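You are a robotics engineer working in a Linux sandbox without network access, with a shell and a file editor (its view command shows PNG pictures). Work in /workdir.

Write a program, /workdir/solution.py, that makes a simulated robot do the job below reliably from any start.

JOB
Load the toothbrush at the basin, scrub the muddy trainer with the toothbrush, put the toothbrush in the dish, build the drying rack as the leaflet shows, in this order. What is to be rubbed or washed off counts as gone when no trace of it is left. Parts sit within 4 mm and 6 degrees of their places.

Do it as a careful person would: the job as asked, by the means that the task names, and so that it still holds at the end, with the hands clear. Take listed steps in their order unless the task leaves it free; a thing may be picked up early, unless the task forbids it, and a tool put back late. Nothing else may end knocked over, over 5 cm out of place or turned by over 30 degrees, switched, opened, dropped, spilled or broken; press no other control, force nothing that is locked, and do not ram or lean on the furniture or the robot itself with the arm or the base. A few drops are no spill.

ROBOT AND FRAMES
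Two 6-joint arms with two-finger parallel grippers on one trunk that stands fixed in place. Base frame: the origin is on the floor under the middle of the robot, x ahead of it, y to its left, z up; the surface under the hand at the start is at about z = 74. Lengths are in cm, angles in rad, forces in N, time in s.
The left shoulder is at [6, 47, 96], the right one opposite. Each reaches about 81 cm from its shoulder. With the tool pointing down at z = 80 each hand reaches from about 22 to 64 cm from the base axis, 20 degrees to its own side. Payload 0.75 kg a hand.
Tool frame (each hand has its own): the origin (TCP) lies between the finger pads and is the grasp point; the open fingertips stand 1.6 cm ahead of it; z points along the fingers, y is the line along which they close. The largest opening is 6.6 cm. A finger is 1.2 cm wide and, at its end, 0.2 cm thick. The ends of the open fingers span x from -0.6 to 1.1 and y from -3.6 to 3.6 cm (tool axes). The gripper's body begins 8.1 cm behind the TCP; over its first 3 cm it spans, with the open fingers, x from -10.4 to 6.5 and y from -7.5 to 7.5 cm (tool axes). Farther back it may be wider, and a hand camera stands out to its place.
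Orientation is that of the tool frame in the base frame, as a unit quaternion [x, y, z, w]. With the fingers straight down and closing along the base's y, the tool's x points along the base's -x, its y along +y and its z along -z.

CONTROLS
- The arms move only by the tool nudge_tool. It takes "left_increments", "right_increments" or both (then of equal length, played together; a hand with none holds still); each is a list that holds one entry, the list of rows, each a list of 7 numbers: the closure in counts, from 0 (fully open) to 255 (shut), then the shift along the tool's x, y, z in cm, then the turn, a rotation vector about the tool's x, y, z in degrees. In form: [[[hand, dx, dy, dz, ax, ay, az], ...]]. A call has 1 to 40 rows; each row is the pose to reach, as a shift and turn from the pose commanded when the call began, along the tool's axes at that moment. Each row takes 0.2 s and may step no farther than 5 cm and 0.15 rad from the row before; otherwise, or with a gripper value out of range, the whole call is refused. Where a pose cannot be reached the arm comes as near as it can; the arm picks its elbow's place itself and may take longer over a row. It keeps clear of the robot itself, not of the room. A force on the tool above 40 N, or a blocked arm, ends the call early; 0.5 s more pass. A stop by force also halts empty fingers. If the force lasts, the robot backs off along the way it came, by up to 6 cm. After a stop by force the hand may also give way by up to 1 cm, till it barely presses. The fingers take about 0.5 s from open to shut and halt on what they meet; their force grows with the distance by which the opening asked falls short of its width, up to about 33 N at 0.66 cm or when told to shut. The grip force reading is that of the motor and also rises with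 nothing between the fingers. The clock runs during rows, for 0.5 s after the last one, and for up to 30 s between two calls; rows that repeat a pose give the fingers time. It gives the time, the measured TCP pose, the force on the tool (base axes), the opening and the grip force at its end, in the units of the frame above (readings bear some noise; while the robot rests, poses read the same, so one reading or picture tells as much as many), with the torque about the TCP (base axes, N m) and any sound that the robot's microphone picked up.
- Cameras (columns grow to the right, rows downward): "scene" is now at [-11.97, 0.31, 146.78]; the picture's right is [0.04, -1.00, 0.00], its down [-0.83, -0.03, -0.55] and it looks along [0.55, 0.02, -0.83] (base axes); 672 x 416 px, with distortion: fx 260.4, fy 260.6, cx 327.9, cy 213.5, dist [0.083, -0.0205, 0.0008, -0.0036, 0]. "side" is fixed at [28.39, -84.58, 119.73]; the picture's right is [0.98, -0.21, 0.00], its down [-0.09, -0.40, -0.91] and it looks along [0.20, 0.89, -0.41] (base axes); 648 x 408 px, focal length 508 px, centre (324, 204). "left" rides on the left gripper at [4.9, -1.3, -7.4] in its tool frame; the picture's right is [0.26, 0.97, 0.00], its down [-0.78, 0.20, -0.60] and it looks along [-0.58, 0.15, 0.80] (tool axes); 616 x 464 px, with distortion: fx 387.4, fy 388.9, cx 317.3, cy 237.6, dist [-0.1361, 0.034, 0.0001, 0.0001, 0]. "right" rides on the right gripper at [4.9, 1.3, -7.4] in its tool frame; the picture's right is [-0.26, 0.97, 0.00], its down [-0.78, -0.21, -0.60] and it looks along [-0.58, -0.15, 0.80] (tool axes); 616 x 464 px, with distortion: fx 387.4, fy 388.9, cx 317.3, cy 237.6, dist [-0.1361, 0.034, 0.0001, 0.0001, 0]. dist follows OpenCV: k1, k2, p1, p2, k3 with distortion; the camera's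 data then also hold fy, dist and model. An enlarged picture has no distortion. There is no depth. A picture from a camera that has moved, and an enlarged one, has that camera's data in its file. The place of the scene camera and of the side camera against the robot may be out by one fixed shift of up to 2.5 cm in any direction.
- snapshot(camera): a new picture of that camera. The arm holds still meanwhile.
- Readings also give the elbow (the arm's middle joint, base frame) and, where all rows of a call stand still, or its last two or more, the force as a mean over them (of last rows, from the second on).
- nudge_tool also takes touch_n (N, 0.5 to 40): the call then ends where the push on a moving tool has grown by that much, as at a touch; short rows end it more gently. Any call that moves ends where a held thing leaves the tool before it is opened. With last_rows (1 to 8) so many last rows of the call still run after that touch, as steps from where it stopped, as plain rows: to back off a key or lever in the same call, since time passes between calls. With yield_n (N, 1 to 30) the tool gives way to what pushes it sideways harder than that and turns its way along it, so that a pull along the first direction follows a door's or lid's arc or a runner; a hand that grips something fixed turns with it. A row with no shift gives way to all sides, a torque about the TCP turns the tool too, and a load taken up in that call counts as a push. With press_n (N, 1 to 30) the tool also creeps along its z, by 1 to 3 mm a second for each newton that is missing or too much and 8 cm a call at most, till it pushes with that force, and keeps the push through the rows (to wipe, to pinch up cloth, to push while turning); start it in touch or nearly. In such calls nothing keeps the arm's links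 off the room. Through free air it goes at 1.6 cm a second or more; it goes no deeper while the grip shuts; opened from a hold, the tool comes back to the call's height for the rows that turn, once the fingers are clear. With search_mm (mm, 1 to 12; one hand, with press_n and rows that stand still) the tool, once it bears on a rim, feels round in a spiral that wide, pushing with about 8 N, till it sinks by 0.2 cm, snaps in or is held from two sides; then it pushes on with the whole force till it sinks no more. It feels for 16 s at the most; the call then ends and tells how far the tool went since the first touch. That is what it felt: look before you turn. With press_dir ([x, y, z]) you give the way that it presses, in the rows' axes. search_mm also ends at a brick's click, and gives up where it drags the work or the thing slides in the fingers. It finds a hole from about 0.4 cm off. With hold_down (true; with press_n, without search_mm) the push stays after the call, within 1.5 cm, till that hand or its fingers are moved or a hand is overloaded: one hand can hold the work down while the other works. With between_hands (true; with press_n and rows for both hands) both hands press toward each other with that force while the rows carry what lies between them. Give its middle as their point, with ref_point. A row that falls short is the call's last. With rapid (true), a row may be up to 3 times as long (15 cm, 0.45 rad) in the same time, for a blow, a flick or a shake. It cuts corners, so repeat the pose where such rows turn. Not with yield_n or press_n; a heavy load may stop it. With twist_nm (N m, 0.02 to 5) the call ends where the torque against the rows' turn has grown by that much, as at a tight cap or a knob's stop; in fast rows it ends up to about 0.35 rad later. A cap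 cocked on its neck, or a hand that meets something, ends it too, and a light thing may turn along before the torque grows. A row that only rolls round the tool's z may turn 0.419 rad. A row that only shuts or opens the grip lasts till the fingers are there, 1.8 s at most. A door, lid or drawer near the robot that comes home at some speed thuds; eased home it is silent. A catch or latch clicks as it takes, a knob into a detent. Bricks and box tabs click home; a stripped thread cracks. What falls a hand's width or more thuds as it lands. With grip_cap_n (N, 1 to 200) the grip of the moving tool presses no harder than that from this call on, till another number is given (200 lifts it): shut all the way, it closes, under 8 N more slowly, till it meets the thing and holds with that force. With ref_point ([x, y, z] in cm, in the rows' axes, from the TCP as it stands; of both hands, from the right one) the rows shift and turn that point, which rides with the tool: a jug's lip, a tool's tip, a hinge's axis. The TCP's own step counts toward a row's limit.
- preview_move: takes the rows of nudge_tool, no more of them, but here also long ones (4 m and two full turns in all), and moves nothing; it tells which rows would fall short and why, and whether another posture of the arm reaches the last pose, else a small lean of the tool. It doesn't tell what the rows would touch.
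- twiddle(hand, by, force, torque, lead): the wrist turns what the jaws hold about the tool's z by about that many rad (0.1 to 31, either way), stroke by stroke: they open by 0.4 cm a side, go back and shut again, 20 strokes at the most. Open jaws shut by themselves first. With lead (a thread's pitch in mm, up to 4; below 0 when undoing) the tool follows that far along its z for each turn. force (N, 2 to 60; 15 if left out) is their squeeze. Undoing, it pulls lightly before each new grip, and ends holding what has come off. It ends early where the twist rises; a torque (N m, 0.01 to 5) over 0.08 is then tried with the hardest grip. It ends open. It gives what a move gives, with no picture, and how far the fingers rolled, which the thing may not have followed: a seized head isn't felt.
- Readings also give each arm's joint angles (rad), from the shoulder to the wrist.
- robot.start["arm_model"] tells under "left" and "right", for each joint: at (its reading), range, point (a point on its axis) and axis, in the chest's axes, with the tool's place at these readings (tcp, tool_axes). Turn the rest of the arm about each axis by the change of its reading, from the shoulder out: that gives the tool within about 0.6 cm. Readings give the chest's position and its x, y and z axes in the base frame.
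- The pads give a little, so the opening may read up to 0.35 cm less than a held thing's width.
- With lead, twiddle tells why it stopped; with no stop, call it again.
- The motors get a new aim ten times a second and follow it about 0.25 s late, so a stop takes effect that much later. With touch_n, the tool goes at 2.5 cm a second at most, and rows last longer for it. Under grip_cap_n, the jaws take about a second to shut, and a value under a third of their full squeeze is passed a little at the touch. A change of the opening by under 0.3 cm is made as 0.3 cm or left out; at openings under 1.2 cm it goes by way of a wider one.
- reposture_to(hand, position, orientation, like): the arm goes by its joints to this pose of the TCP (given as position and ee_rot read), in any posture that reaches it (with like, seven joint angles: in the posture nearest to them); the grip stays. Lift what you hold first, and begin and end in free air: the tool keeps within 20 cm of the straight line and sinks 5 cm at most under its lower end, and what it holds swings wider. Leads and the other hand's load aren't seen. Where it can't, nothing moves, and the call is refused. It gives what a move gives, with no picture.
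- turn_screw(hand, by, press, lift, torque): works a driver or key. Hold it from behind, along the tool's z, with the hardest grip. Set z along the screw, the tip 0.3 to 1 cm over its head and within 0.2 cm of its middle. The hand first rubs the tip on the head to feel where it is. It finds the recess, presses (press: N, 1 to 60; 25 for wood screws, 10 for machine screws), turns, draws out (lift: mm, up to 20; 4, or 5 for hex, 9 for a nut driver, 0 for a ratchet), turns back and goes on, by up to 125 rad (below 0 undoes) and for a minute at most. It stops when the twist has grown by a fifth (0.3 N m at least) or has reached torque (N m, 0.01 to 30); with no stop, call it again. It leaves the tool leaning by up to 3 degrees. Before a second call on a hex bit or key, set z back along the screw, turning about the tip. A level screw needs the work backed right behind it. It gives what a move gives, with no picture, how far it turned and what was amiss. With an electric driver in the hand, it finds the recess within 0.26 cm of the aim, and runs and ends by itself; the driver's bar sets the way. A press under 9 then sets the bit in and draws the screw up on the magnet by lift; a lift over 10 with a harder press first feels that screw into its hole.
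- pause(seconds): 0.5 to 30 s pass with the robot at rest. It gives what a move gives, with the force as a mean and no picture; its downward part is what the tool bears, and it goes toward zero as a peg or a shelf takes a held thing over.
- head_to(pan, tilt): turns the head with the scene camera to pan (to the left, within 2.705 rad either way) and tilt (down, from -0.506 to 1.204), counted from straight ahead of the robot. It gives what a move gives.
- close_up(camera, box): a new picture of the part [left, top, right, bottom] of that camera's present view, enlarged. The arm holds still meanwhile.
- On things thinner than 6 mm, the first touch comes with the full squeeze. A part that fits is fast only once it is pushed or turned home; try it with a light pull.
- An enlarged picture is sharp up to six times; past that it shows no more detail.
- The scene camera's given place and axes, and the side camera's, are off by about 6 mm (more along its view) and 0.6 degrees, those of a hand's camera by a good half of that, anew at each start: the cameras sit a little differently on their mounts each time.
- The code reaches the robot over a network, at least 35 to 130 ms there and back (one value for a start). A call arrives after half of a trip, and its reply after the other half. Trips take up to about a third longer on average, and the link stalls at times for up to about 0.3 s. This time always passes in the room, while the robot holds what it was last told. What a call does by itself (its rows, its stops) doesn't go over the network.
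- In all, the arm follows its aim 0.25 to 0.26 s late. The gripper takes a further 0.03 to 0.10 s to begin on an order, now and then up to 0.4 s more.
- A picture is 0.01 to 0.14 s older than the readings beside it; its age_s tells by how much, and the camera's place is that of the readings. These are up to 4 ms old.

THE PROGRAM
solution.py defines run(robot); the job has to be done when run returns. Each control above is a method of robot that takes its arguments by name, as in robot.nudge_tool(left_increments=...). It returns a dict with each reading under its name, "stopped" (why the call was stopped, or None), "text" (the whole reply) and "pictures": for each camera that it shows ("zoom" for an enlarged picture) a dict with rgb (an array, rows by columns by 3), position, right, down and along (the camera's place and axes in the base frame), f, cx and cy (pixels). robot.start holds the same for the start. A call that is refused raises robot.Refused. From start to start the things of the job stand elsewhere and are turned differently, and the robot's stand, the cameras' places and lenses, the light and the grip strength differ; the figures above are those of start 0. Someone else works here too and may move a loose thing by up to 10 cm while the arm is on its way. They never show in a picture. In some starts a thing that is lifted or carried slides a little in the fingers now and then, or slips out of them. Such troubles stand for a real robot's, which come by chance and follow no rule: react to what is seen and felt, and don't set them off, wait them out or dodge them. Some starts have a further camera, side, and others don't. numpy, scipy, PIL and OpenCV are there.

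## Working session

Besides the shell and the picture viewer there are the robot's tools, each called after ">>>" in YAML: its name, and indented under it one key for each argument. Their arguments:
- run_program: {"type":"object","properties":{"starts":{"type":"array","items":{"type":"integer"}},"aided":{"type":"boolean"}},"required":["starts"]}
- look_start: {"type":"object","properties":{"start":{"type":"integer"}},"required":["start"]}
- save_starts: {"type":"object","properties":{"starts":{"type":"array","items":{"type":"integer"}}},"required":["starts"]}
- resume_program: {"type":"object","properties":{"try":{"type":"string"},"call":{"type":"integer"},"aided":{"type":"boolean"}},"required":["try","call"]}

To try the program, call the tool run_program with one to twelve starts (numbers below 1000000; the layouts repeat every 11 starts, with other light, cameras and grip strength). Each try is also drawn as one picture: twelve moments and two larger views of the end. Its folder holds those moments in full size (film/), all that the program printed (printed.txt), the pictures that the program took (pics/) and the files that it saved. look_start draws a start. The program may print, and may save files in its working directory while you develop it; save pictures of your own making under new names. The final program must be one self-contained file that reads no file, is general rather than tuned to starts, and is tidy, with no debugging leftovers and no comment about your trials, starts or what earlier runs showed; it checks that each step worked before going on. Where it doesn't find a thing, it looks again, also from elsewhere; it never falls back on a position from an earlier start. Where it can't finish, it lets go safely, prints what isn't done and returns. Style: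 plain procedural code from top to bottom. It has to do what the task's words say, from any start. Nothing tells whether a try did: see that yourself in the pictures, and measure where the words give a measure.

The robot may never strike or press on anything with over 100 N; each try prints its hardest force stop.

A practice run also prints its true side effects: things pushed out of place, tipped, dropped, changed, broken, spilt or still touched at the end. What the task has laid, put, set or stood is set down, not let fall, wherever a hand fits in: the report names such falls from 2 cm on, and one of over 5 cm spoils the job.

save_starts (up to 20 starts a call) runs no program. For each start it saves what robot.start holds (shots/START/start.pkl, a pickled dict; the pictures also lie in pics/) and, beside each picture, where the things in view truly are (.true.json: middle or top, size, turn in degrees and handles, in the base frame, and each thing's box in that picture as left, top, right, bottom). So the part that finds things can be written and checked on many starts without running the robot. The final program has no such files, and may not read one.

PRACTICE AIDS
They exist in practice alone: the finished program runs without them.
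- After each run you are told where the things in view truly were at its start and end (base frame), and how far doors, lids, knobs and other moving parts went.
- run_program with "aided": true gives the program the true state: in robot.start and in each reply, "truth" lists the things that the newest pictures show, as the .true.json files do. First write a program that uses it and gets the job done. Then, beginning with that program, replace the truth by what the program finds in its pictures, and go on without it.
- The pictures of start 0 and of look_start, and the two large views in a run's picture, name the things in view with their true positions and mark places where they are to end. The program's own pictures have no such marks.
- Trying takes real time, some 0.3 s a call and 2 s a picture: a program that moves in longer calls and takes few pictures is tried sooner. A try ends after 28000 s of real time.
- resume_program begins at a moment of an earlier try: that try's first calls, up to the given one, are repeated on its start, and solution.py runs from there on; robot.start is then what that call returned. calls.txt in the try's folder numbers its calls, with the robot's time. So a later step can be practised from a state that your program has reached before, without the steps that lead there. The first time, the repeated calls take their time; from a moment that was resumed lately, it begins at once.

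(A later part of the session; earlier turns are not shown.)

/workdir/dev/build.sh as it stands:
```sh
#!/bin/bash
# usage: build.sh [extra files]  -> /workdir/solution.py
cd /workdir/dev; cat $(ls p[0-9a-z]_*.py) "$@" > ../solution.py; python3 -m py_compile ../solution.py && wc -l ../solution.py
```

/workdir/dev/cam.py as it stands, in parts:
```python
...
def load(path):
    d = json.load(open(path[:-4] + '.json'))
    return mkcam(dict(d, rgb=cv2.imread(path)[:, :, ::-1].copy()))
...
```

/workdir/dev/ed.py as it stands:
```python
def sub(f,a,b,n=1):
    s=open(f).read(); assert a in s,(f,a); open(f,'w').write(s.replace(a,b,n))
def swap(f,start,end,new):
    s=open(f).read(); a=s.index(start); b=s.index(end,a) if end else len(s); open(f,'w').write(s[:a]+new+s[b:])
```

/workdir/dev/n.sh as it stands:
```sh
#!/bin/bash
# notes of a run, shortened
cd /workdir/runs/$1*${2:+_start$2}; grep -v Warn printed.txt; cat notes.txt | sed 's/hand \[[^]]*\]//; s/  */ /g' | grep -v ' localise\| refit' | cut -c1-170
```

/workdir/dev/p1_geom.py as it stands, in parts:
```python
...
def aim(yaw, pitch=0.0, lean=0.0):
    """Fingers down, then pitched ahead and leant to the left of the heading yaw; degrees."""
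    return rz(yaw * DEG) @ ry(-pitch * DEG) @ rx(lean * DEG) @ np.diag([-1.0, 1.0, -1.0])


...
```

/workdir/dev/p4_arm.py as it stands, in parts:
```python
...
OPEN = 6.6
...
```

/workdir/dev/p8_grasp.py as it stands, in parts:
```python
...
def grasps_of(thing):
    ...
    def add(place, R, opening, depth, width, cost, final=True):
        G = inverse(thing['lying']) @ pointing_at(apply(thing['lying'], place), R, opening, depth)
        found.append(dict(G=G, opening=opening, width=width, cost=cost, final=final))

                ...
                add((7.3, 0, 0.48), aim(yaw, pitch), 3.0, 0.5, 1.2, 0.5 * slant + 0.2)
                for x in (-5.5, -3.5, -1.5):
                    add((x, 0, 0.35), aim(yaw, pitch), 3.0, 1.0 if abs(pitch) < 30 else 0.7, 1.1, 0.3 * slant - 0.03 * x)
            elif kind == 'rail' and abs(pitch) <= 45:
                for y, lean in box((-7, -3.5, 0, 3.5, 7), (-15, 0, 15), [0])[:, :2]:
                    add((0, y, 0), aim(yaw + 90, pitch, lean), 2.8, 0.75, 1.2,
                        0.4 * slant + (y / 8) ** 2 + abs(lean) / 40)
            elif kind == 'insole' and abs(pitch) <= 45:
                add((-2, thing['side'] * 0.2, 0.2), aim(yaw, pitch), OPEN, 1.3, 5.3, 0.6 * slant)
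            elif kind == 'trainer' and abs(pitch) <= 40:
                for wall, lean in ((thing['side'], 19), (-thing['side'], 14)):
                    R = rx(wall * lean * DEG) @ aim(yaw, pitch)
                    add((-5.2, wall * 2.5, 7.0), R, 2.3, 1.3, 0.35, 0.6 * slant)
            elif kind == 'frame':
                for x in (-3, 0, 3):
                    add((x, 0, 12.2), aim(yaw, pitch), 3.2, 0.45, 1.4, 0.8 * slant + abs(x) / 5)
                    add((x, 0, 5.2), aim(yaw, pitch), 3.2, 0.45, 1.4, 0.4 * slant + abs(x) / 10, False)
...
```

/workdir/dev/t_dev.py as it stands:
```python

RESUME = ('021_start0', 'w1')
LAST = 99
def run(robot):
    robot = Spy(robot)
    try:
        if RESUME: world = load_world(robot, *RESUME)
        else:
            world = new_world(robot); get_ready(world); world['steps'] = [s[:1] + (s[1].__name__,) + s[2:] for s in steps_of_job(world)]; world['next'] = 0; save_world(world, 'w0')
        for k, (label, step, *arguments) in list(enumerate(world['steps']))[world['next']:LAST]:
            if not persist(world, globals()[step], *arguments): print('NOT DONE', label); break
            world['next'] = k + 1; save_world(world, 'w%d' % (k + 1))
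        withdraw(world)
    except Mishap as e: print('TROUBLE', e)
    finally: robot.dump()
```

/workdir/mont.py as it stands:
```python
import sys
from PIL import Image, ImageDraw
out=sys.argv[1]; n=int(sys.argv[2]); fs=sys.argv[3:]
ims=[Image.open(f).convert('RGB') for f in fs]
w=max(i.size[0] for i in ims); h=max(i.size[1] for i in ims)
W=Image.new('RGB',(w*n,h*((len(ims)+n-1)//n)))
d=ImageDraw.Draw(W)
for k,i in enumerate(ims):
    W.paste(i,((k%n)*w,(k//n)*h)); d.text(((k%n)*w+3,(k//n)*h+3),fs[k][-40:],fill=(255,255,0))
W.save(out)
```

View /workdir/runs/023_start0/film.png

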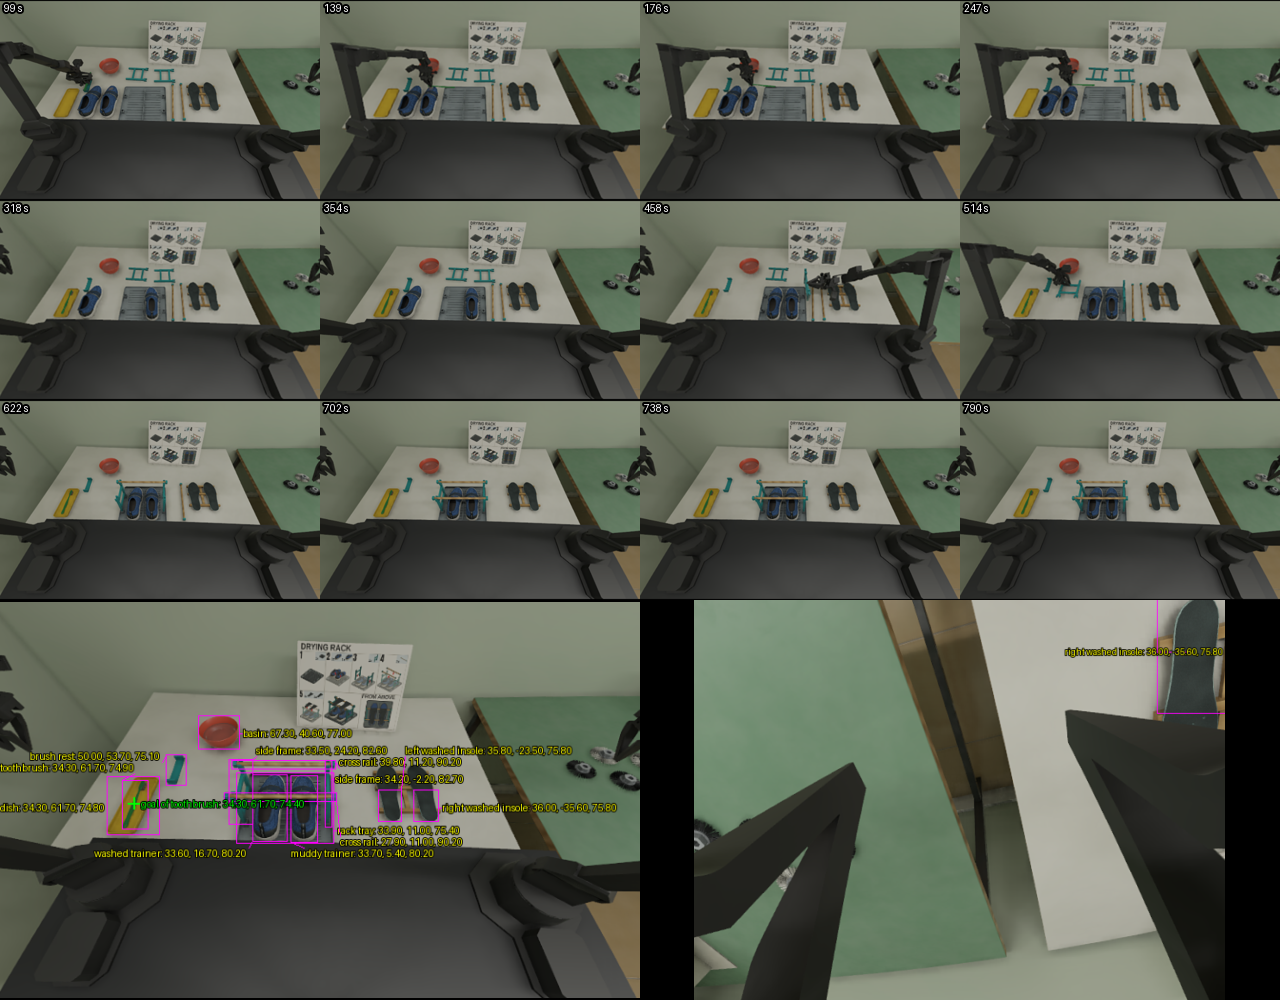

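```bash
cd /workdir/dev; ./n.sh 023 | sed -n '56,104p;125,131p;166,208p'; ls ../runs/023_start0/look_*.jpg | tail -28 | tr '\n' ' '; tail -22 ../runs/023_start0/calls.txt | cut -c1-200
```

```text
 211 == toothbrush off by 0.17 False
 211 saved w3 after call 192
 212 == right trainer off by 28.47 False
 212 move right trainer -0.00
 212 left [-5.2 -2.3 7.59] [ 0. -0.33 -0.95] [33.97 4.55 74.82]
 216 look right trainer thing [ 1.02 0.09 0. -0. -0. -0.93] 0.08 1683 #196 err [-7.1 0.01 0. ] yaw 3.2/4.0 tilt 0.0/0
 216 MISHAP the right trainer isn't seen where it should be
 219 measure left trainer [-0.01 -0. 0. 0. -0. -0.01] 0.96 990 #200 err [0.12 0.04 0. ] yaw 0.1/0.0 tilt 0.0/0
 220 measure right trainer [ 1.07 0.14 0. 0. -0. -0.31] 0.13 1028 #201 err [-7.05 0.06 0. ] yaw 3.9/4.0 tilt 0.0/0
 221 search right trainer 0.56 [ 8.59 0.53 -0. -0. 0. 1.83]
 221 measure right trainer [-0.35 -0.36 0. 0. -0. -2.26] 0.94 1060 #202 err [0.12 0.09 0. ] yaw 3.7/4.0 tilt 0.0/0
 221 == right trainer off by 30.20 False
 221 move right trainer -0.00
 221 left [-5.2 -2.3 7.59] [ 0. -0.33 -0.95] [33.97 4.55 74.82]
 225 look right trainer thing [-0. -0.02 0. 0. -0. -0.08] 0.97 1745 #205 err [0.12 0.08 0. ] yaw 3.7/4.0 tilt 0.0/0
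 229 at grasp [ 0.06 0.06 0. -0.05 -0.18 -0.2 ]
 231 width 0.34 [ 0.02 0.07 -0.03 0.08 -0.09 0.3 ]
 243 look right trainer thing [0. 0. 0. 0. 0. 0.] 0.39 473 #215 err [ 0.18 -0.44 -0. ] yaw 1.8/4.0 tilt 0.1/1
 256 down [-0.21 0.07 -0.09 0.4 0.21 -0.16]
 263 measure tray [ 0. 0. -0. 0. 0. 0.01] 0.98 5768 #229
 264 measure left trainer [-0. -0. 0. 0. -0. -0.] 0.96 990 #230 err [0.12 0.04 0. ] yaw 0.1/0.0 tilt 0.0/0
 264 measure right trainer [ 0.11 0.24 0. 0. -0. 2.82] 0.95 1146 #231 err [ 0.16 0.04 -0.08] yaw 4.3/4.0 tilt 0.0/0
 264 == right trainer off by 0.28 False
 264 move right trainer -0.00
 264 left [-5.2 -2.3 7.59] [ 0. -0.33 -0.95] [33.97 4.55 74.82]
 269 look right trainer thing [-0.01 -0.03 0. 0. 0. -0.12] 0.95 1423 #234 err [ 0.15 0.01 -0.08] yaw 4.2/4.0 tilt 0.0/0
 271 at grasp [-0.03 -0.05 -0. -0.19 -0.12 -0.25]
 273 width 0.34 [-0.04 0.16 -0.11 0.07 0.05 0.27]
 280 look right trainer thing [0. 0. 0. 0. 0. 0.] 0.35 434 #241 err [ 0.31 -0.2 0.03] yaw 1.6/4.0 tilt 0.3/1
 293 down [-0.05 0.12 0.05 0.13 0.19 0.27]
 300 measure tray [ 0.01 0.1 -0. 0. 0. -0.07] 0.99 5785 #255
 301 measure right trainer [-0.11 0.14 0. 0. -0. 2.04] 0.96 1141 #256 err [ 0.23 0.04 -0.08] yaw 3.6/3.0 tilt 0.0/0
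 301 == right trainer off by 0.21 False
 301 saved w4 after call 256
 302 == left trainer off by 28.98 False
 302 move left trainer -0.00
 302 left [-5.2 2.3 7.59] [ 0. 0.33 -0.95] [33.69 15.85 74.82]
 305 look left trainer thing [-0.01 -0.01 0. 0. -0. 0.02] 0.97 1265 #260 err [0.1 0.02 0. ] yaw 0.1/0.0 tilt 0.0/0
 307 at grasp [-0.06 -0. 0.06 0.33 -0.01 0.15]
 308 width 0.34 [ 0.02 -0.11 0.17 0.01 -0.07 -0.53]
 321 look left trainer thing [0. 0. 0. 0. 0. 0.] 0.21 412 #267 err [0.22 0.16 0.32] yaw 1.4/0.0 tilt 0.1/3
 334 down [-0.05 -0.05 -0.11 0.34 0.12 -0.35]
 341 measure tray [ 0. 0.01 -0. 0. 0. -0. ] 0.96 2717 #281
 342 measure left trainer [ 0.02 0.11 0. -0. -0. -1.08] 0.92 1081 #282 err [ 0.18 0. -0.08] yaw 0.4/0.0 tilt 0.0/0
 342 == left trainer off by 0.11 False
 342 saved w5 after call 282
 343 == frame2 off by 28.35 False
 344 move frame2 -1.51
 344 right [-4.03 1.23 12.2 ] [ 0.64 -0.77 -0. ] [ 62.12 -40.86 74.6 ]
 425 down [-0.02 0.13 -0.11 0.16 -0.5 0.28]
 437 measure tray [-0. -0.01 -0. 0. 0. -0.01] 0.95 2577 #352
 437 measure right trainer [ 0.01 0. 0. -0. -0. 0.04] 0.96 1142 #353 err [ 0.23 0.04 -0.08] yaw 3.6/3.0 tilt 0.0/0
 438 measure frame2 [-0.02 -0.07 0. 0. 0. 0.11] 0.90 995 #354 err [ 0.12 -0.06 0.05] yaw -178.4/-89.0 tilt 0.0/0
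 438 == frame2 off by 0.06 False
 438 saved w6 after call 354
 439 == frame1 off by 29.86 False
 554 look rail2 thing [ 0.05 -0.05 0.05 0.12 -1.03 -0.05] 1.00 1408 #435 err [-0.15 -0.04 0.14] yaw -178.5/-88.0 tilt 1.2/3
 560 over [-0.02 0.04 1.71 0.15 0.19 -0.21]
 564 look rail2 thing [-0.05 0.03 -0.05 -0.04 0.43 0.03] 1.00 1414 #444 err [-0.08 -0.06 0.12] yaw -178.7/-89.0 tilt 0.5/2
 564 entered [-0.08 -0.01 0.62 -0.09 0.51 -0.16] 0.64
 566 down [-0. 0.11 0.16 0.44 0.15 -0.05]
 575 measure tray [-0. 0.01 -0. 0. 0. -0. ] 0.95 2389 #451
 576 measure left trainer [ 0. 0. 0. -0. -0. -0.02] 0.95 1075 #452 err [ 0.19 0.01 -0.08] yaw 0.4/0.0 tilt 0.0/0
 576 measure right trainer [ 0. 0. 0. -0. -0. -0.] 0.96 1148 #453 err [ 0.24 0.04 -0.08] yaw 3.6/3.0 tilt 0.0/0
 577 measure frame1 [ 0.03 0.03 0. -0. -0. 0.09] 0.95 1101 #454 err [ 0.04 -0.01 0.05] yaw 1.4/92.0 tilt 0.0/0
 578 measure frame2 [ 0.04 -0. 0. 0. 0. 0.07] 0.92 963 #455 err [ 0.06 -0.07 0.05] yaw -178.4/-89.0 tilt 0.0/0
 578 measure rail2 [ 0.03 -0.01 0. 0. 0. -0.17] 0.96 1375 #456 err [ 0.13 -0.06 -0.1 ] yaw -178.7/-89.0 tilt 0.0/9
 578 == rail2 off by 0.04 False
 578 saved w8 after call 456
 579 == rail1 off by 31.93 False
 580 move rail1 -0.08
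 580 right [-0. -0.36 0.99] [ 0. 0.34 -0.94] [27.83 10.11 90.1 ]
 585 look rail1 thing [ 0. 0. 0. 0. 0. -0.01] 1.00 1189 #460 err [0.09 0.08 0. ] yaw -90.1/0.0 tilt 0.0/0
 586 at grasp [ 0.07 -0.02 0.02 -0.01 -0.3 -0.12]
 588 width 1.06 [ 0.03 -0.04 0.06 -0.25 0.01 -0.06]
 591 look rail1 thing [-0.05 0.06 0.07 1.55 0.12 -0.11] 0.99 916 #466 err [-0.03 0.1 0.06] yaw -90.4/0.0 tilt 1.4/0
 600 look rail1 thing [-0.03 0.04 0.02 0.39 -2.34 -0.25] 0.99 1594 #469 err [-0.05 -0.06 0.08] yaw 1.2/91.0 tilt 3.2/2
 603 look rail1 thing [-0.02 -0.02 0.02 -0.06 -0.79 -0.07] 0.99 1608 #472 err [-0.08 -0.09 0.13] yaw 1.2/91.0 tilt 0.8/1
 610 over [ 0.09 0.17 1.42 0.36 -0.31 0.08]
 614 look rail1 thing [-0.01 0. 0.01 0. -0.16 -0.03] 1.00 1564 #481 err [-0.01 -0.04 0.14] yaw 1.6/92.0 tilt 0.2/2
 614 entered [-0.11 0.01 0.54 0.18 -0.1 0.1 ] 0.59
 618 down [-0.1 0.26 0.22 1.01 -0.22 0.1 ]
 626 measure tray [ 0. 0. -0. 0. 0. -0.] 0.92 2315 #488
 627 measure left trainer [-0. -0. 0. -0. -0. 0.] 0.94 1026 #489 err [ 0.18 0. -0.08] yaw 0.4/0.0 tilt 0.0/0
 628 measure right trainer [ 0.02 0. 0. 0. -0. -0.01] 0.93 1178 #490 err [ 0.26 0.04 -0.08] yaw 3.6/3.0 tilt 0.0/0
 628 measure frame1 [-0.04 -0. 0. -0. -0. 0. ] 0.96 974 #491 err [ 0.1 -0.01 0.05] yaw 1.4/92.0 tilt 0.0/0
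 629 measure frame2 [0.02 0.03 0. 0. 0. 0.03] 0.93 954 #492 err [ 0.08 -0.03 -0.05] yaw -178.3/-89.0 tilt 0.0/0
 630 measure rail1 [ 0.1 0.11 0. 0. -0. 0.1 ] 0.97 1344 #493 err [ 0.1 -0.05 -0.1 ] yaw 1.6/92.0 tilt 0.0/3
 630 == rail1 off by 0.15 False
 630 saved w9 after call 493
 630 == left insole off by 43.66 False
 630 move left insole -0.84
 630 right [-2.16 0.2 0.64] [ 0.34 0. -0.94] [33.98 4.26 90.7 ]
 635 look left insole thing [-0.01 -0. 0. -0. 0. -0.01] 1.00 1264 #497 err [ 0.04 0.14 -0. ] yaw 1.1/1.0 tilt 0.0/0
 638 at grasp [ 0.07 -0.05 0.04 -0.31 -0.23 0.31]
 639 width 5.97 [ 0.12 -0.01 -0. -0.21 -0.23 0.2 ]
 640 MISHAP the fingers have missed the left insole
 645 measure left insole [-0.02 0.05 0. -0. -0. -0.42] 1.00 861 #506 err [ 0.02 0.12 -0. ] yaw 0.6/0.0 tilt 0.0/0
 645 == left insole off by 43.61 False
../runs/023_start0/look_453.jpg ../runs/023_start0/look_454.jpg ../runs/023_start0/look_455.jpg ../runs/023_start0/look_456.jpg ../runs/023_start0/look_460.jpg ../runs/023_start0/look_466.jpg ../runs/023_start0/look_469.jpg ../runs/023_start0/look_472.jpg ../runs/023_start0/look_481.jpg ../runs/023_start0/look_488.jpg ../runs/023_start0/look_489.jpg ../runs/023_start0/look_490.jpg ../runs/023_start0/look_491.jpg ../runs/023_start0/look_492.jpg ../runs/023_start0/look_493.jpg ../runs/023_start0/look_497.jpg ../runs/023_start0/look_506.jpg ../runs/023_start0/look_509.jpg ../runs/023_start0/look_518.jpg ../runs/023_start0/look_521.jpg ../runs/023_start0/look_530.jpg ../runs/023_start0/look_533.jpg ../runs/023_start0/look_542.jpg ../runs/023_start0/look_545.jpg ../runs/023_start0/look_555.jpg ../runs/023_start0/look_558.jpg ../runs/023_start0/look_568.jpg ../runs/023_start0/look_571.jpg 556 761.2 s nudge_tool
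557 761.3 s snapshot
558 761.5 s close_up
559 762.7 s nudge_tool
560 764.5 s nudge_tool
561 765.3 s nudge_tool
562 766.1 s nudge_tool
563 767.5 s nudge_tool
564 768.8 s nudge_tool
565 773.0 s nudge_tool
566 773.9 s reposture_to
567 774.0 s snapshot
568 774.1 s close_up
569 779.4 s nudge_tool
570 779.5 s snapshot
571 779.6 s close_up
572 780.8 s nudge_tool
573 782.4 s nudge_tool
574 784.0 s nudge_tool
575 785.2 s nudge_tool
576 789.5 s nudge_tool
577 790.4 s reposture_to
```

```bash
cd /workdir/dev; python3 - <<'E'
from ed import *
sub('p8_grasp.py',"add((-2, thing['side'] * 0.2, 0.2), aim(yaw, pitch), OPEN, 1.3, 5.3, 0.6 * slant)","add((-2.5, thing['side'] * 0.15, 0.2), aim(yaw, pitch), OPEN, 1.3, 5.9, 0.6 * slant)")
sub('pb_job.py',"16.1","16.2",2)
sub('pb_job.py',"16.7","16.8")
sub('t_dev.py',"('021_start0', 'w1')","('023_start0', 'w9')")
E
./build.sh d_aid.py t_dev.py; python3 ../mont.py ../m.png 1 ../runs/023_start0/look_493.jpg ../runs/023_start0/look_481.jpg ../runs/023_start0/look_497.jpg
```

```text
1789 ../solution.py
```

View /workdir/m.png

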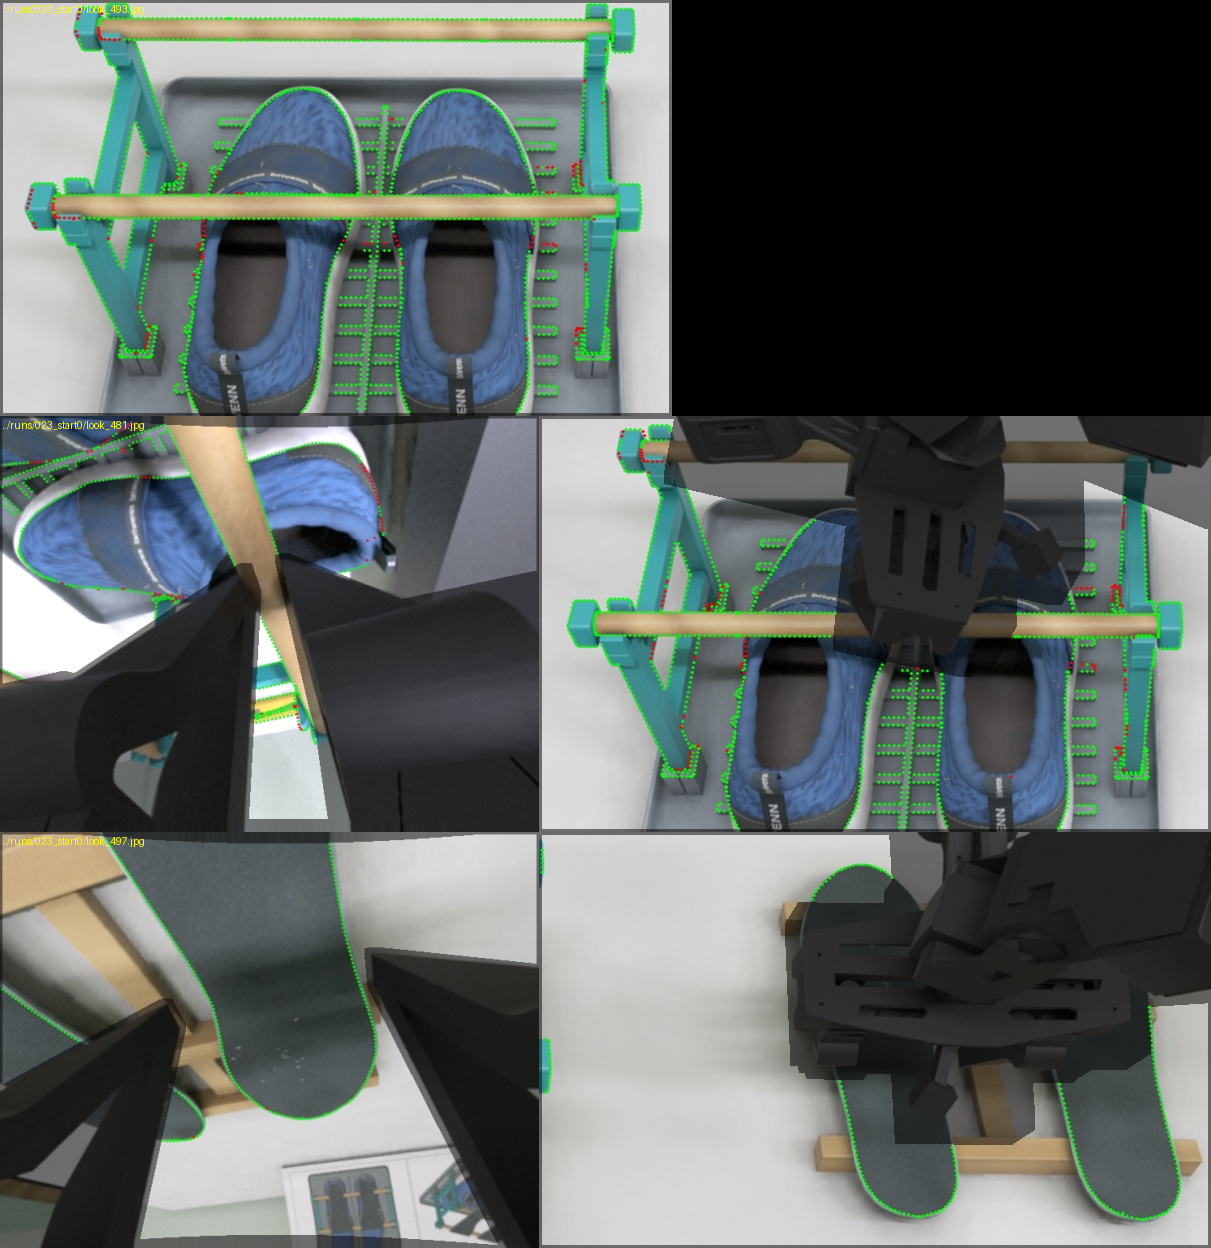

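>>> resume_program:
  try: "023_start0"
  call: 493
  aided: true

```text
start 0: the program ran to its end; ended at 921 s after 202 calls; force stops 0; side effects: none; picture: runs/024_start0/film.png
truly, at the start (base frame, cm): toothbrush middle [51.9, 53.9, 76.0], turned 5.0 degrees; basin middle [67.3, 40.6, 77.0], turned -162.0 degrees; muddy trainer middle [35.5, 33.7, 79.3], turned 3.0 degrees; dish top [34.3, 61.7, 74.4], turned -88.0 degrees; rack tray middle [33.9, 10.9, 75.4], turned -89.0 degrees; side frame middle [63.0, 18.8, 74.6], turned 88.0 degrees; cross rail middle [37.3, -8.7, 74.9], turned -2.0 degrees; side frame middle [61.8, -2.9, 74.6], turned 92.0 degrees; cross rail middle [38.0, -15.4, 74.9], turned 0.0 degrees; washed trainer middle [35.0, 45.5, 79.3], turned 0.0 degrees; left washed insole middle [35.8, -23.7, 75.8], turned 1.0 degrees; right washed insole middle [36.0, -35.5, 75.8], turned 1.0 degrees; insole ball middle [44.9, -23.7, 75.8], turned to -0.0 degrees (shut -50.0, open 65.0); insole toe middle [50.2, -24.0, 75.8], turned to 0.0 degrees (shut -50.0, open 65.0); brush rest middle [50.0, 53.7, 75.1], turned -85.0 degrees; insole rest middle [42.4, -29.5, 74.8], turned -89.0 degrees
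truly, at the end (base frame, cm): toothbrush middle [34.3, 61.7, 74.9], turned 3.0 degrees; basin middle [67.3, 40.6, 77.0], turned -162.0 degrees; muddy trainer middle [33.7, 5.4, 80.2], turned 3.0 degrees; dish top [34.3, 61.7, 74.4], turned -88.0 degrees; rack tray middle [33.9, 11.0, 75.4], turned -89.0 degrees; side frame middle [33.5, 24.2, 82.6], turned 92.0 degrees; cross rail middle [39.8, 11.2, 90.2], turned -89.0 degrees; side frame middle [34.2, -2.2, 82.6], turned -89.0 degrees; cross rail middle [27.9, 11.0, 90.2], turned 91.0 degrees; washed trainer middle [33.6, 16.7, 80.2], turned 0.0 degrees; left washed insole middle [29.1, 16.6, 91.0], turned 1.0 degrees; right washed insole middle [29.2, 5.0, 91.0], turned 2.0 degrees; dish middle [34.3, 61.7, 74.8], turned -88.0 degrees; brush rest middle [50.0, 53.7, 75.1], turned -85.0 degrees
truly, parts that move: insole ball turns from -50 (shut) to 65 (open) degrees: -0 at the start, -14.9 to 17.7 on the way, -12.9 at the end; insole toe turns from -50 (shut) to 65 (open) degrees: 0 at the start, -3.9 to 0.3 on the way, -2.5 at the end; insole ball turns from -50 (shut) to 65 (open) degrees: -0 at the start, -0 to -0 on the way, -0 at the end; insole ball turns from -50 (shut) to 65 (open) degrees: -0 at the start, -0 to -0 on the way, -0 at the end; insole toe turns from -50 (shut) to 65 (open) degrees: 0 at the start, 0 to 0 on the way, 0 at the end; insole toe turns from -50 (shut) to 65 (open) degrees: 0 at the start, 0 to 0 on the way, 0 at the end; insole ball turns from -50 (shut) to 65 (open) degrees: 0 at the start, 0 to 0 on the way, -0 at the end; insole ball turns from -50 (shut) to 65 (open) degrees: -0 at the start, -0.1 to -0 on the way, -0.1 at the end
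```

```bash
cd /workdir/dev; ./n.sh 024 | grep -v "measure \(tray\|left trainer\|right trainer\|frame\|rail\)"; ls ../runs/024_start0/film
```

```text
 508 == left insole off by 43.69 False
 508 move left insole -0.82
 508 right [-2.66 0.15 0.64] [ 0.34 0. -0.94] [33.98 4.26 90.8 ]
 512 look left insole thing [-0.01 -0. 0. -0. 0. -0.03] 1.00 1250 #497 err [ 0.03 0.14 -0. ] yaw 1.0/1.0 tilt 0.0/0
 518 at grasp [-0.01 -0.06 0.04 -0.34 0.26 -0.01]
 520 width 5.89 [ 0.01 -0.08 0.09 -0.32 0.17 -0.07]
 524 look left insole thing [ 0.15 0.22 0.31 0.54 -2.17 0.73] 0.66 1294 #508 err [0.05 0.18 0.1 ] yaw 1.7/1.0 tilt 2.3/0
 532 look left insole thing [ 0.06 -0.12 0.03 1.44 0.25 -0.58] 0.74 1202 #511 err [0. 0.12 0.14] yaw 1.2/1.0 tilt 1.8/2
 546 down [-0.08 -0.11 0.06 -0.25 0.34 -0.23]
 559 measure left insole [ 0.04 0.04 0. 0. 0. -0.01] 0.86 888 #530 err [-0.06 0.12 0. ] yaw 1.5/1.0 tilt 0.0/0
 559 == left insole off by 11.56 False
 559 move left insole -0.00
 559 left [-2.5 0.15 0.5 ] [ 0. 0. -1.] [33.69 15.86 90.8 ]
 564 look left insole thing [ 0.02 -0.03 -0. -0. 0. -0.15] 0.89 1447 #533 err [-0.05 0.1 0. ] yaw 1.3/1.0 tilt 0.0/0
 567 at grasp [ 0.01 0.04 0.05 -0.19 -0.12 0.33]
 569 width 5.89 [-0. 0.04 0.02 -0.19 -0.09 0.02]
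 574 look left insole thing [-0.03 -0.07 0.09 -1.06 0.14 0.04] 0.77 1346 #540 err [-0.13 0.03 0.07] yaw 1.5/2.0 tilt 0.8/0
 579 look left insole thing [-0.08 0.07 -0.23 2.47 1.67 0.47] 0.74 1382 #543 err [-0.17 0.1 -0.03] yaw 1.9/1.0 tilt 3.2/1
 588 down [-0.15 0.03 -0.02 0.15 0.28 0.11]
 599 measure left insole [ 0.25 -0.06 0. 0. 0. -0.32] 0.87 891 #560 err [-0.04 0.05 0. ] yaw 1.1/1.0 tilt 0.0/0
 599 == left insole off by 0.26 False
 599 move left insole -0.00
 599 left [-2.5 0.15 0.5 ] [ 0. 0. -1.] [33.68 15.85 90.8 ]
 605 look left insole thing [ 0.02 0.01 -0. 0. -0. -0.07] 0.88 1401 #563 err [-0.02 0.07 0. ] yaw 1.1/1.0 tilt 0.0/0
 607 at grasp [-0.02 -0.06 0.01 -0.13 -0.14 0.03]
 609 width 5.78 [ 0.01 -0.12 0.23 -0.03 -0.08 0.02]
 614 look left insole thing [-0.07 0.11 -0.21 1.94 2.45 -0.07] 0.73 1331 #569 err [-0.11 0.06 -0. ] yaw 1.4/1.0 tilt 2.9/1
 618 look left insole thing [-0.1 0.04 -0.2 -0.41 1.73 0.46] 0.73 1318 #572 err [-0.21 0.02 -0.01] yaw 1.8/1.0 tilt 1.6/3
 630 down [-0.12 -0.05 0.07 0.16 0.11 -0.16]
 638 measure left insole [ 0.25 -0.06 0. 0. 0. -0.68] 0.86 892 #587 err [-0.05 0.08 0. ] yaw 0.8/1.0 tilt 0.0/0
 638 == left insole off by 0.25 False
 638 move left insole -0.00
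 638 left [-2.5 0.15 0.5 ] [ 0. 0. -1.] [33.68 15.85 90.8 ]
 643 look left insole thing [ 0.02 0.02 -0. 0. -0. 0.03] 0.87 1386 #590 err [-0.03 0.09 0. ] yaw 0.8/1.0 tilt 0.0/0
 645 at grasp [-0.05 0.05 0.08 0.07 -0.01 0.01]
 647 width 5.78 [ 0.04 0.1 0.2 -0. -0.09 -0.18]
 651 look left insole thing [-0.06 -0.06 -0.15 2.16 1.57 0.52] 0.72 1333 #596 err [-0.07 0.14 0.02] yaw 1.4/1.0 tilt 2.6/0
 655 look left insole thing [-0.15 0.04 -0.18 -0.05 1.88 0.47] 0.73 1314 #599 err [-0.25 0.09 -0.06] yaw 1.8/1.0 tilt 2.0/3
 668 down [-0.09 -0.03 0.06 0.22 0.06 -0.05]
 676 measure left insole [ 0.24 -0.08 0. 0. 0. -0.74] 0.86 892 #613 err [-0.05 0.06 0. ] yaw 0.7/1.0 tilt 0.0/0
 676 == left insole off by 0.26 False
 676 move left insole -0.00
 676 left [-2.5 0.15 0.5 ] [ 0. 0. -1.] [33.68 15.85 90.8 ]
 681 look left insole thing [ 0.01 0.02 -0. 0. 0. -0. ] 0.87 1385 #616 err [-0.04 0.08 0. ] yaw 0.7/1.0 tilt 0.0/0
 683 at grasp [-0.09 0.01 -0.04 -0.08 -0.01 -0.09]
 685 width 5.81 [-0.03 -0. 0.06 -0.19 -0.03 0.4 ]
 690 look left insole thing [-0.01 0.07 -0.11 2.63 1.27 0.39] 0.71 1347 #622 err [-0.07 0.06 0. ] yaw 1.3/1.0 tilt 3.0/0
 694 look left insole thing [-0.01 -0.01 0. -0.37 0.04 -0.01] 0.73 1337 #625 err [-0.07 0.07 -0.06] yaw 1.2/1.0 tilt 0.3/3
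 700 down [-0.16 0.02 0.18 -0.03 -0.14 -0.24]
 707 measure left insole [ 0.1 -0.08 0. 0. 0. 0.08] 0.87 892 #634 err [-0.1 0.09 0. ] yaw 1.5/1.0 tilt 0.0/0
 707 == left insole off by 0.13 False
 707 saved w10 after call 634
 708 == right insole off by 43.83 False
 708 move right insole -0.30
 708 right [-2.6 -0.15 0.34] [ 0.57 -0. -0.82] [33.97 4.65 90.8 ]
 716 look right insole thing [-0. 0.02 -0. -0. -0. -0. ] 1.00 1531 #639 err [ 0.04 -0. -0. ] yaw 1.0/1.0 tilt 0.0/0
 720 at grasp [ 0.04 0.02 0.06 -0.09 0.18 0.06]
 721 width 6.04 [ 0.11 -0.05 0.08 0.15 0.17 -0.57]
 725 look right insole thing [-0.41 0.1 -0.21 -4.55 3.79 1.1 ] 0.79 1247 #646 err [-0.38 0.04 0.07] yaw 1.7/2.0 tilt 5.5/0
 738 look right insole thing [-0.16 0. -0.33 4.57 2.85 0.07] 0.82 1013 #650 err [-0.65 -0.04 0.02] yaw 1.7/1.0 tilt 5.7/6
 748 down [-0.04 0.04 0.21 0.29 -0.12 0.03]
 762 measure right insole [ 0.64 -0.11 0. 0. 0. 0.03] 0.84 880 #667 err [-0.07 -0.14 0. ] yaw 1.5/1.0 tilt 0.0/0
 762 == right insole off by 0.64 False
 762 move right insole -0.00
 762 left [-2.5 -0.15 0.5 ] [ 0. 0. -1.] [33.97 4.66 90.8 ]
 768 look right insole thing [ 0.01 -0. 0. 0. 0. -0.13] 0.86 1398 #670 err [-0.05 -0.13 0. ] yaw 1.4/1.0 tilt 0.0/0
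 772 at grasp [-0.04 -0.07 -0.03 -0.13 0.03 -0.36]
 774 width 5.89 [-0.09 -0.08 -0.04 -0.12 -0.03 -0.38]
 779 look right insole thing [ 0.07 0.08 0.13 0.34 -0.82 -0.42] 0.79 1287 #679 err [-0.04 -0.14 0.03] yaw 0.9/1.0 tilt 0.9/0
 782 look right insole thing [-0.01 -0.02 0.07 -0.06 -0.58 -0.06] 0.78 1250 #682 err [ 0. -0.08 0.01] yaw 1.3/1.0 tilt 0.7/1
 793 down [ 0.04 0. 0.25 0.08 0.23 -0.09]
 802 measure right insole [-0.09 -0.04 0. 0. 0. 0.36] 0.85 889 #695 err [-0.08 -0.09 0. ] yaw 1.8/2.0 tilt 0.0/0
 802 == right insole off by 0.10 False
 802 saved w11 after call 695
00_99s.png
01_127s.png
02_165s.png
03_216s.png
04_271s.png
05_337s.png
06_420s.png
07_522s.png
08_646s.png
09_743s.png
10_835s.png
11_921s.png
```

View /workdir/runs/024_start0/film.png

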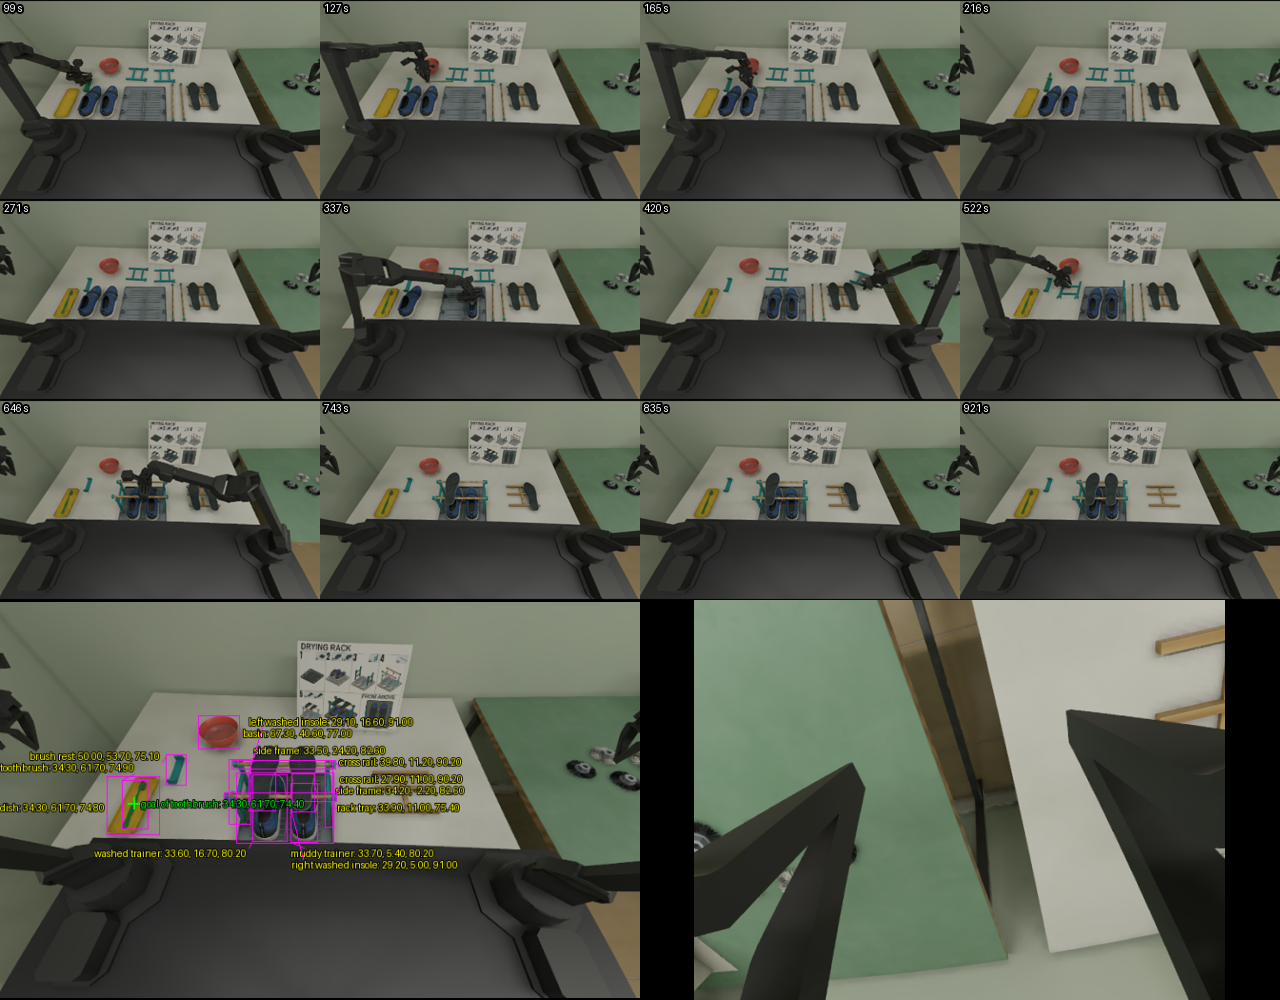

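```bash
cd /workdir/dev; python3 ../mont.py ../m.png 1 ../runs/024_start0/look_511.jpg ../runs/024_start0/look_650.jpg ../runs/024_start0/look_695.jpg; python3 - <<'E'
import pickle
log=pickle.load(open('/workdir/runs/024_start0/log.pkl','rb'))
for i,(n,k,r) in enumerate(log):
    if n=='close_up':
        t=[(x['name'][:11],x.get('centre'),x.get('tilt'),x.get('angle',x.get('at'))) for x in r.get('truth',[]) if 'insole' in x['name'] and 'rest' not in x['name']]
        if i+493 in (508,511,530,560,634,646,650,667,695): print(i+493,t)
print([x for x in log[-1][2].get('truth',[]) if 'insole' in x['name']])
E
```

```text
508 [('left washed', [36.0, -23.4, 77.8], 0, None), ('right washe', [36.0, -35.5, 75.8], 0, None), ('insole ball', [45.0, -23.5, 77.2], None, None), ('insole toe', [50.2, -23.7, 76.1], None, None), ('insole ball', [45.1, -35.2, 75.8], None, None)]
511 [('left washed', [29.2, 5.0, 94.3], 2, None), ('right washe', [36.0, -35.5, 75.8], 0, None), ('insole ball', [38.2, 5.0, 93.2], None, None), ('insole toe', [43.2, 4.8, 91.5], None, None)]
530 [('left washed', [29.3, 5.1, 91.0], 0, None), ('right washe', [36.0, -35.5, 75.8], 0, None)]
560 [('left washed', [29.2, 16.7, 91.0], 0, None), ('right washe', [36.0, -35.5, 75.8], 0, None)]
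634 [('left washed', [29.1, 16.6, 91.0], 0, None), ('right washe', [36.0, -35.5, 75.8], 0, None)]
646 [('left washed', [29.1, 16.6, 91.0], 0, None), ('right washe', [36.0, -35.5, 78.1], 0, None), ('insole ball', [45.0, -35.1, 77.5], None, None), ('insole toe', [50.1, -34.6, 76.2], None, None)]
650 [('left washed', [29.1, 16.6, 91.0], 0, None), ('right washe', [29.5, 4.9, 94.0], 6, None), ('insole ball', [38.5, 5.3, 93.8], None, None), ('insole toe', [43.7, 5.8, 92.7], None, None), ('insole ball', [38.1, 16.7, 91.0], None, None), ('insole toe', [43.4, 16.5, 90.8], None, None)]
667 [('left washed', [29.1, 16.6, 91.0], 0, None), ('right washe', [29.9, 5.0, 91.0], 0, None)]
695 [('left washed', [29.1, 16.6, 91.0], 0, None), ('right washe', [29.2, 5.0, 91.0], 0, None)]
[{'name': 'left washed insole', 'centre': [29.1, 16.6, 91.0], 'size': [12.5, 6.6, 0.4], 'yaw': 1.0, 'tilt': 0, 'foot_top_z': [90.8, 91.2]}, {'name': 'right washed insole', 'centre': [29.2, 5.0, 91.0], 'size': [12.5, 6.6, 0.4], 'yaw': 2.0, 'tilt': 0, 'foot_top_z': [90.8, 91.2]}]
```

View /workdir/m.png

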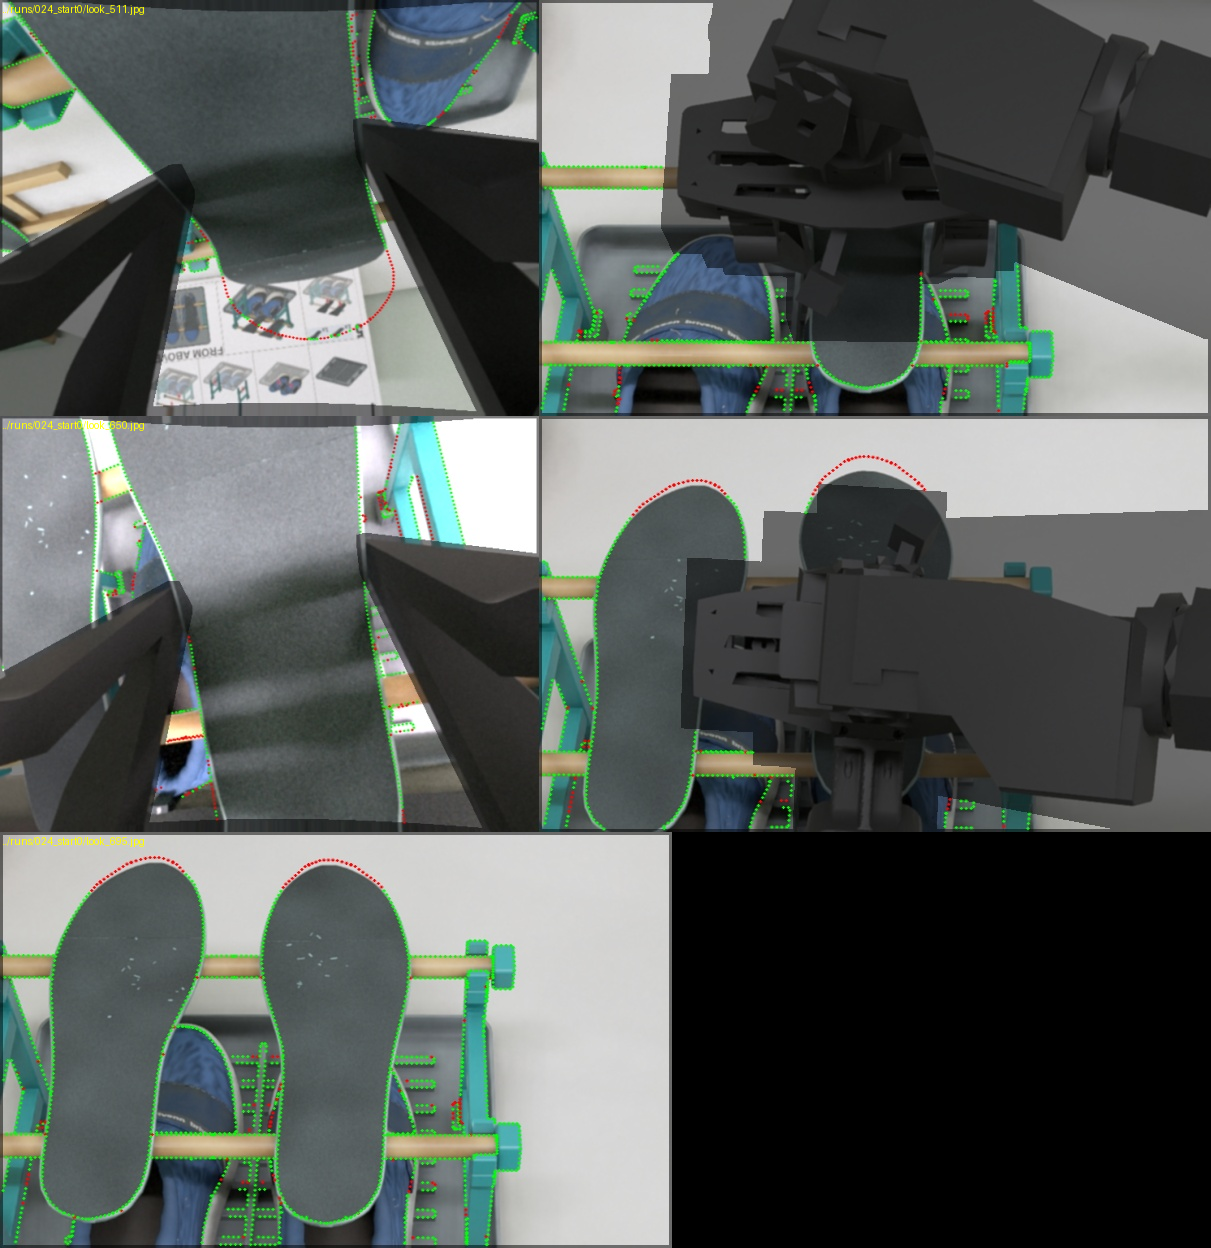

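```bash
cd /workdir/dev; cat leaf.py leafchk.py; python3 -c "
import cv2; print(cv2.imread('leaf_rect.png').shape)"
```

```text
from cam import *
from scipy import ndimage as ni
im = cv2.imread('../runs/006_start0/pics/004_zoom.png')[:, :, ::-1].copy()
g = im.astype(float).mean(2)
# outer edge of the tray: four lines
segs = [((115,28),(480,54)), ((500,80),(514,400)), ((495,427),(165,426)), ((140,400),(93,50))]
lines=[]
for a,b in segs:
    a,b=np.array(a,float),np.array(b,float); t=(b-a)/np.linalg.norm(b-a); n=np.array([t[1],-t[0]]); pts=[]
    for s in np.linspace(0,1,80):
        p=a+(b-a)*s; k=np.arange(-5,5,.1); v=ni.map_coordinates(g,[(p[1]+k*n[1]),(p[0]+k*n[0])],order=1)
        mid=(v[-1]+v.min())/2; i=np.where(v<mid)[0]
        if v[-1]>90 and len(i): pts.append(p+n*k[i[-1]])
    pts=np.array(pts); l=cv2.fitLine(pts.astype(np.float32),cv2.DIST_HUBER,0,.01,.01).ravel()
    lines.append(np.cross([l[2],l[3],1],[l[2]+l[0],l[3]+l[1],1]))
C=[np.cross(lines[i-1],lines[i]) for i in range(4)]; C=np.array([c[:2]/c[2] for c in C]); print(C)
ppc=40; H0=16.5
def px(x,y): return [(H0-y)*ppc,(H0-x)*ppc]
# picture is upside down: top-left = rear right
e=15.03
dst=np.array([px(-e,-e),px(-e,e),px(e,e),px(e,-e)],np.float32)
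H=cv2.getPerspectiveTransform(C.astype(np.float32),dst)
o=cv2.warpPerspective(im,H,(int(2*H0*ppc),)*2,flags=cv2.INTER_CUBIC)
cv2.imwrite('leaf_rect.png',o[:,:,::-1])
o=np.clip(o*2.0,0,255).astype(np.uint8)
for k in range(-16,17):
    r=int((H0-k)*ppc); cv2.putText(o,str(k),(2,r+4),0,.4,(255,0,0)); cv2.putText(o,str(k),(r-8,12),0,.4,(255,0,0))
    for j in range(-16,17): cv2.circle(o,(r,int((H0-j)*ppc)),1,(255,0,0),-1)
show(o)
from dv import *
im=cv2.imread('leaf_rect.png')[:,:,::-1].copy()
print(im.shape)
def px(P): P=np.array(P); return np.int32(np.rint(np.c_[660-40*P[:,1],660-40*P[:,0]]*8))
for m in (1,-1):
    t=THETA['insole'].reshape(-1,3)
    P=np.r_[np.c_[t[:,0],m*(t[:,1]+5.6)],np.c_[t[::-1,0],m*(t[::-1,2]+5.6)]]
    cv2.polylines(im,[px(P)],True,(255,255,0),1,cv2.LINE_AA,3)
    t=THETA['shoe'].reshape(-1,15)
    P=np.r_[np.c_[t[:,0],m*(t[:,1]+5.6)],np.c_[t[::-1,0],m*(t[::-1,7]+5.6)]]
    cv2.polylines(im,[px(P)],True,(255,0,0),1,cv2.LINE_AA,3)
show(im)
print(THETA['insole'].reshape(-1,3).T); print(THETA['shoe'].reshape(-1,15)); print(THETA['brush'].reshape(-1,4).T)
(1320, 1320, 3)
```

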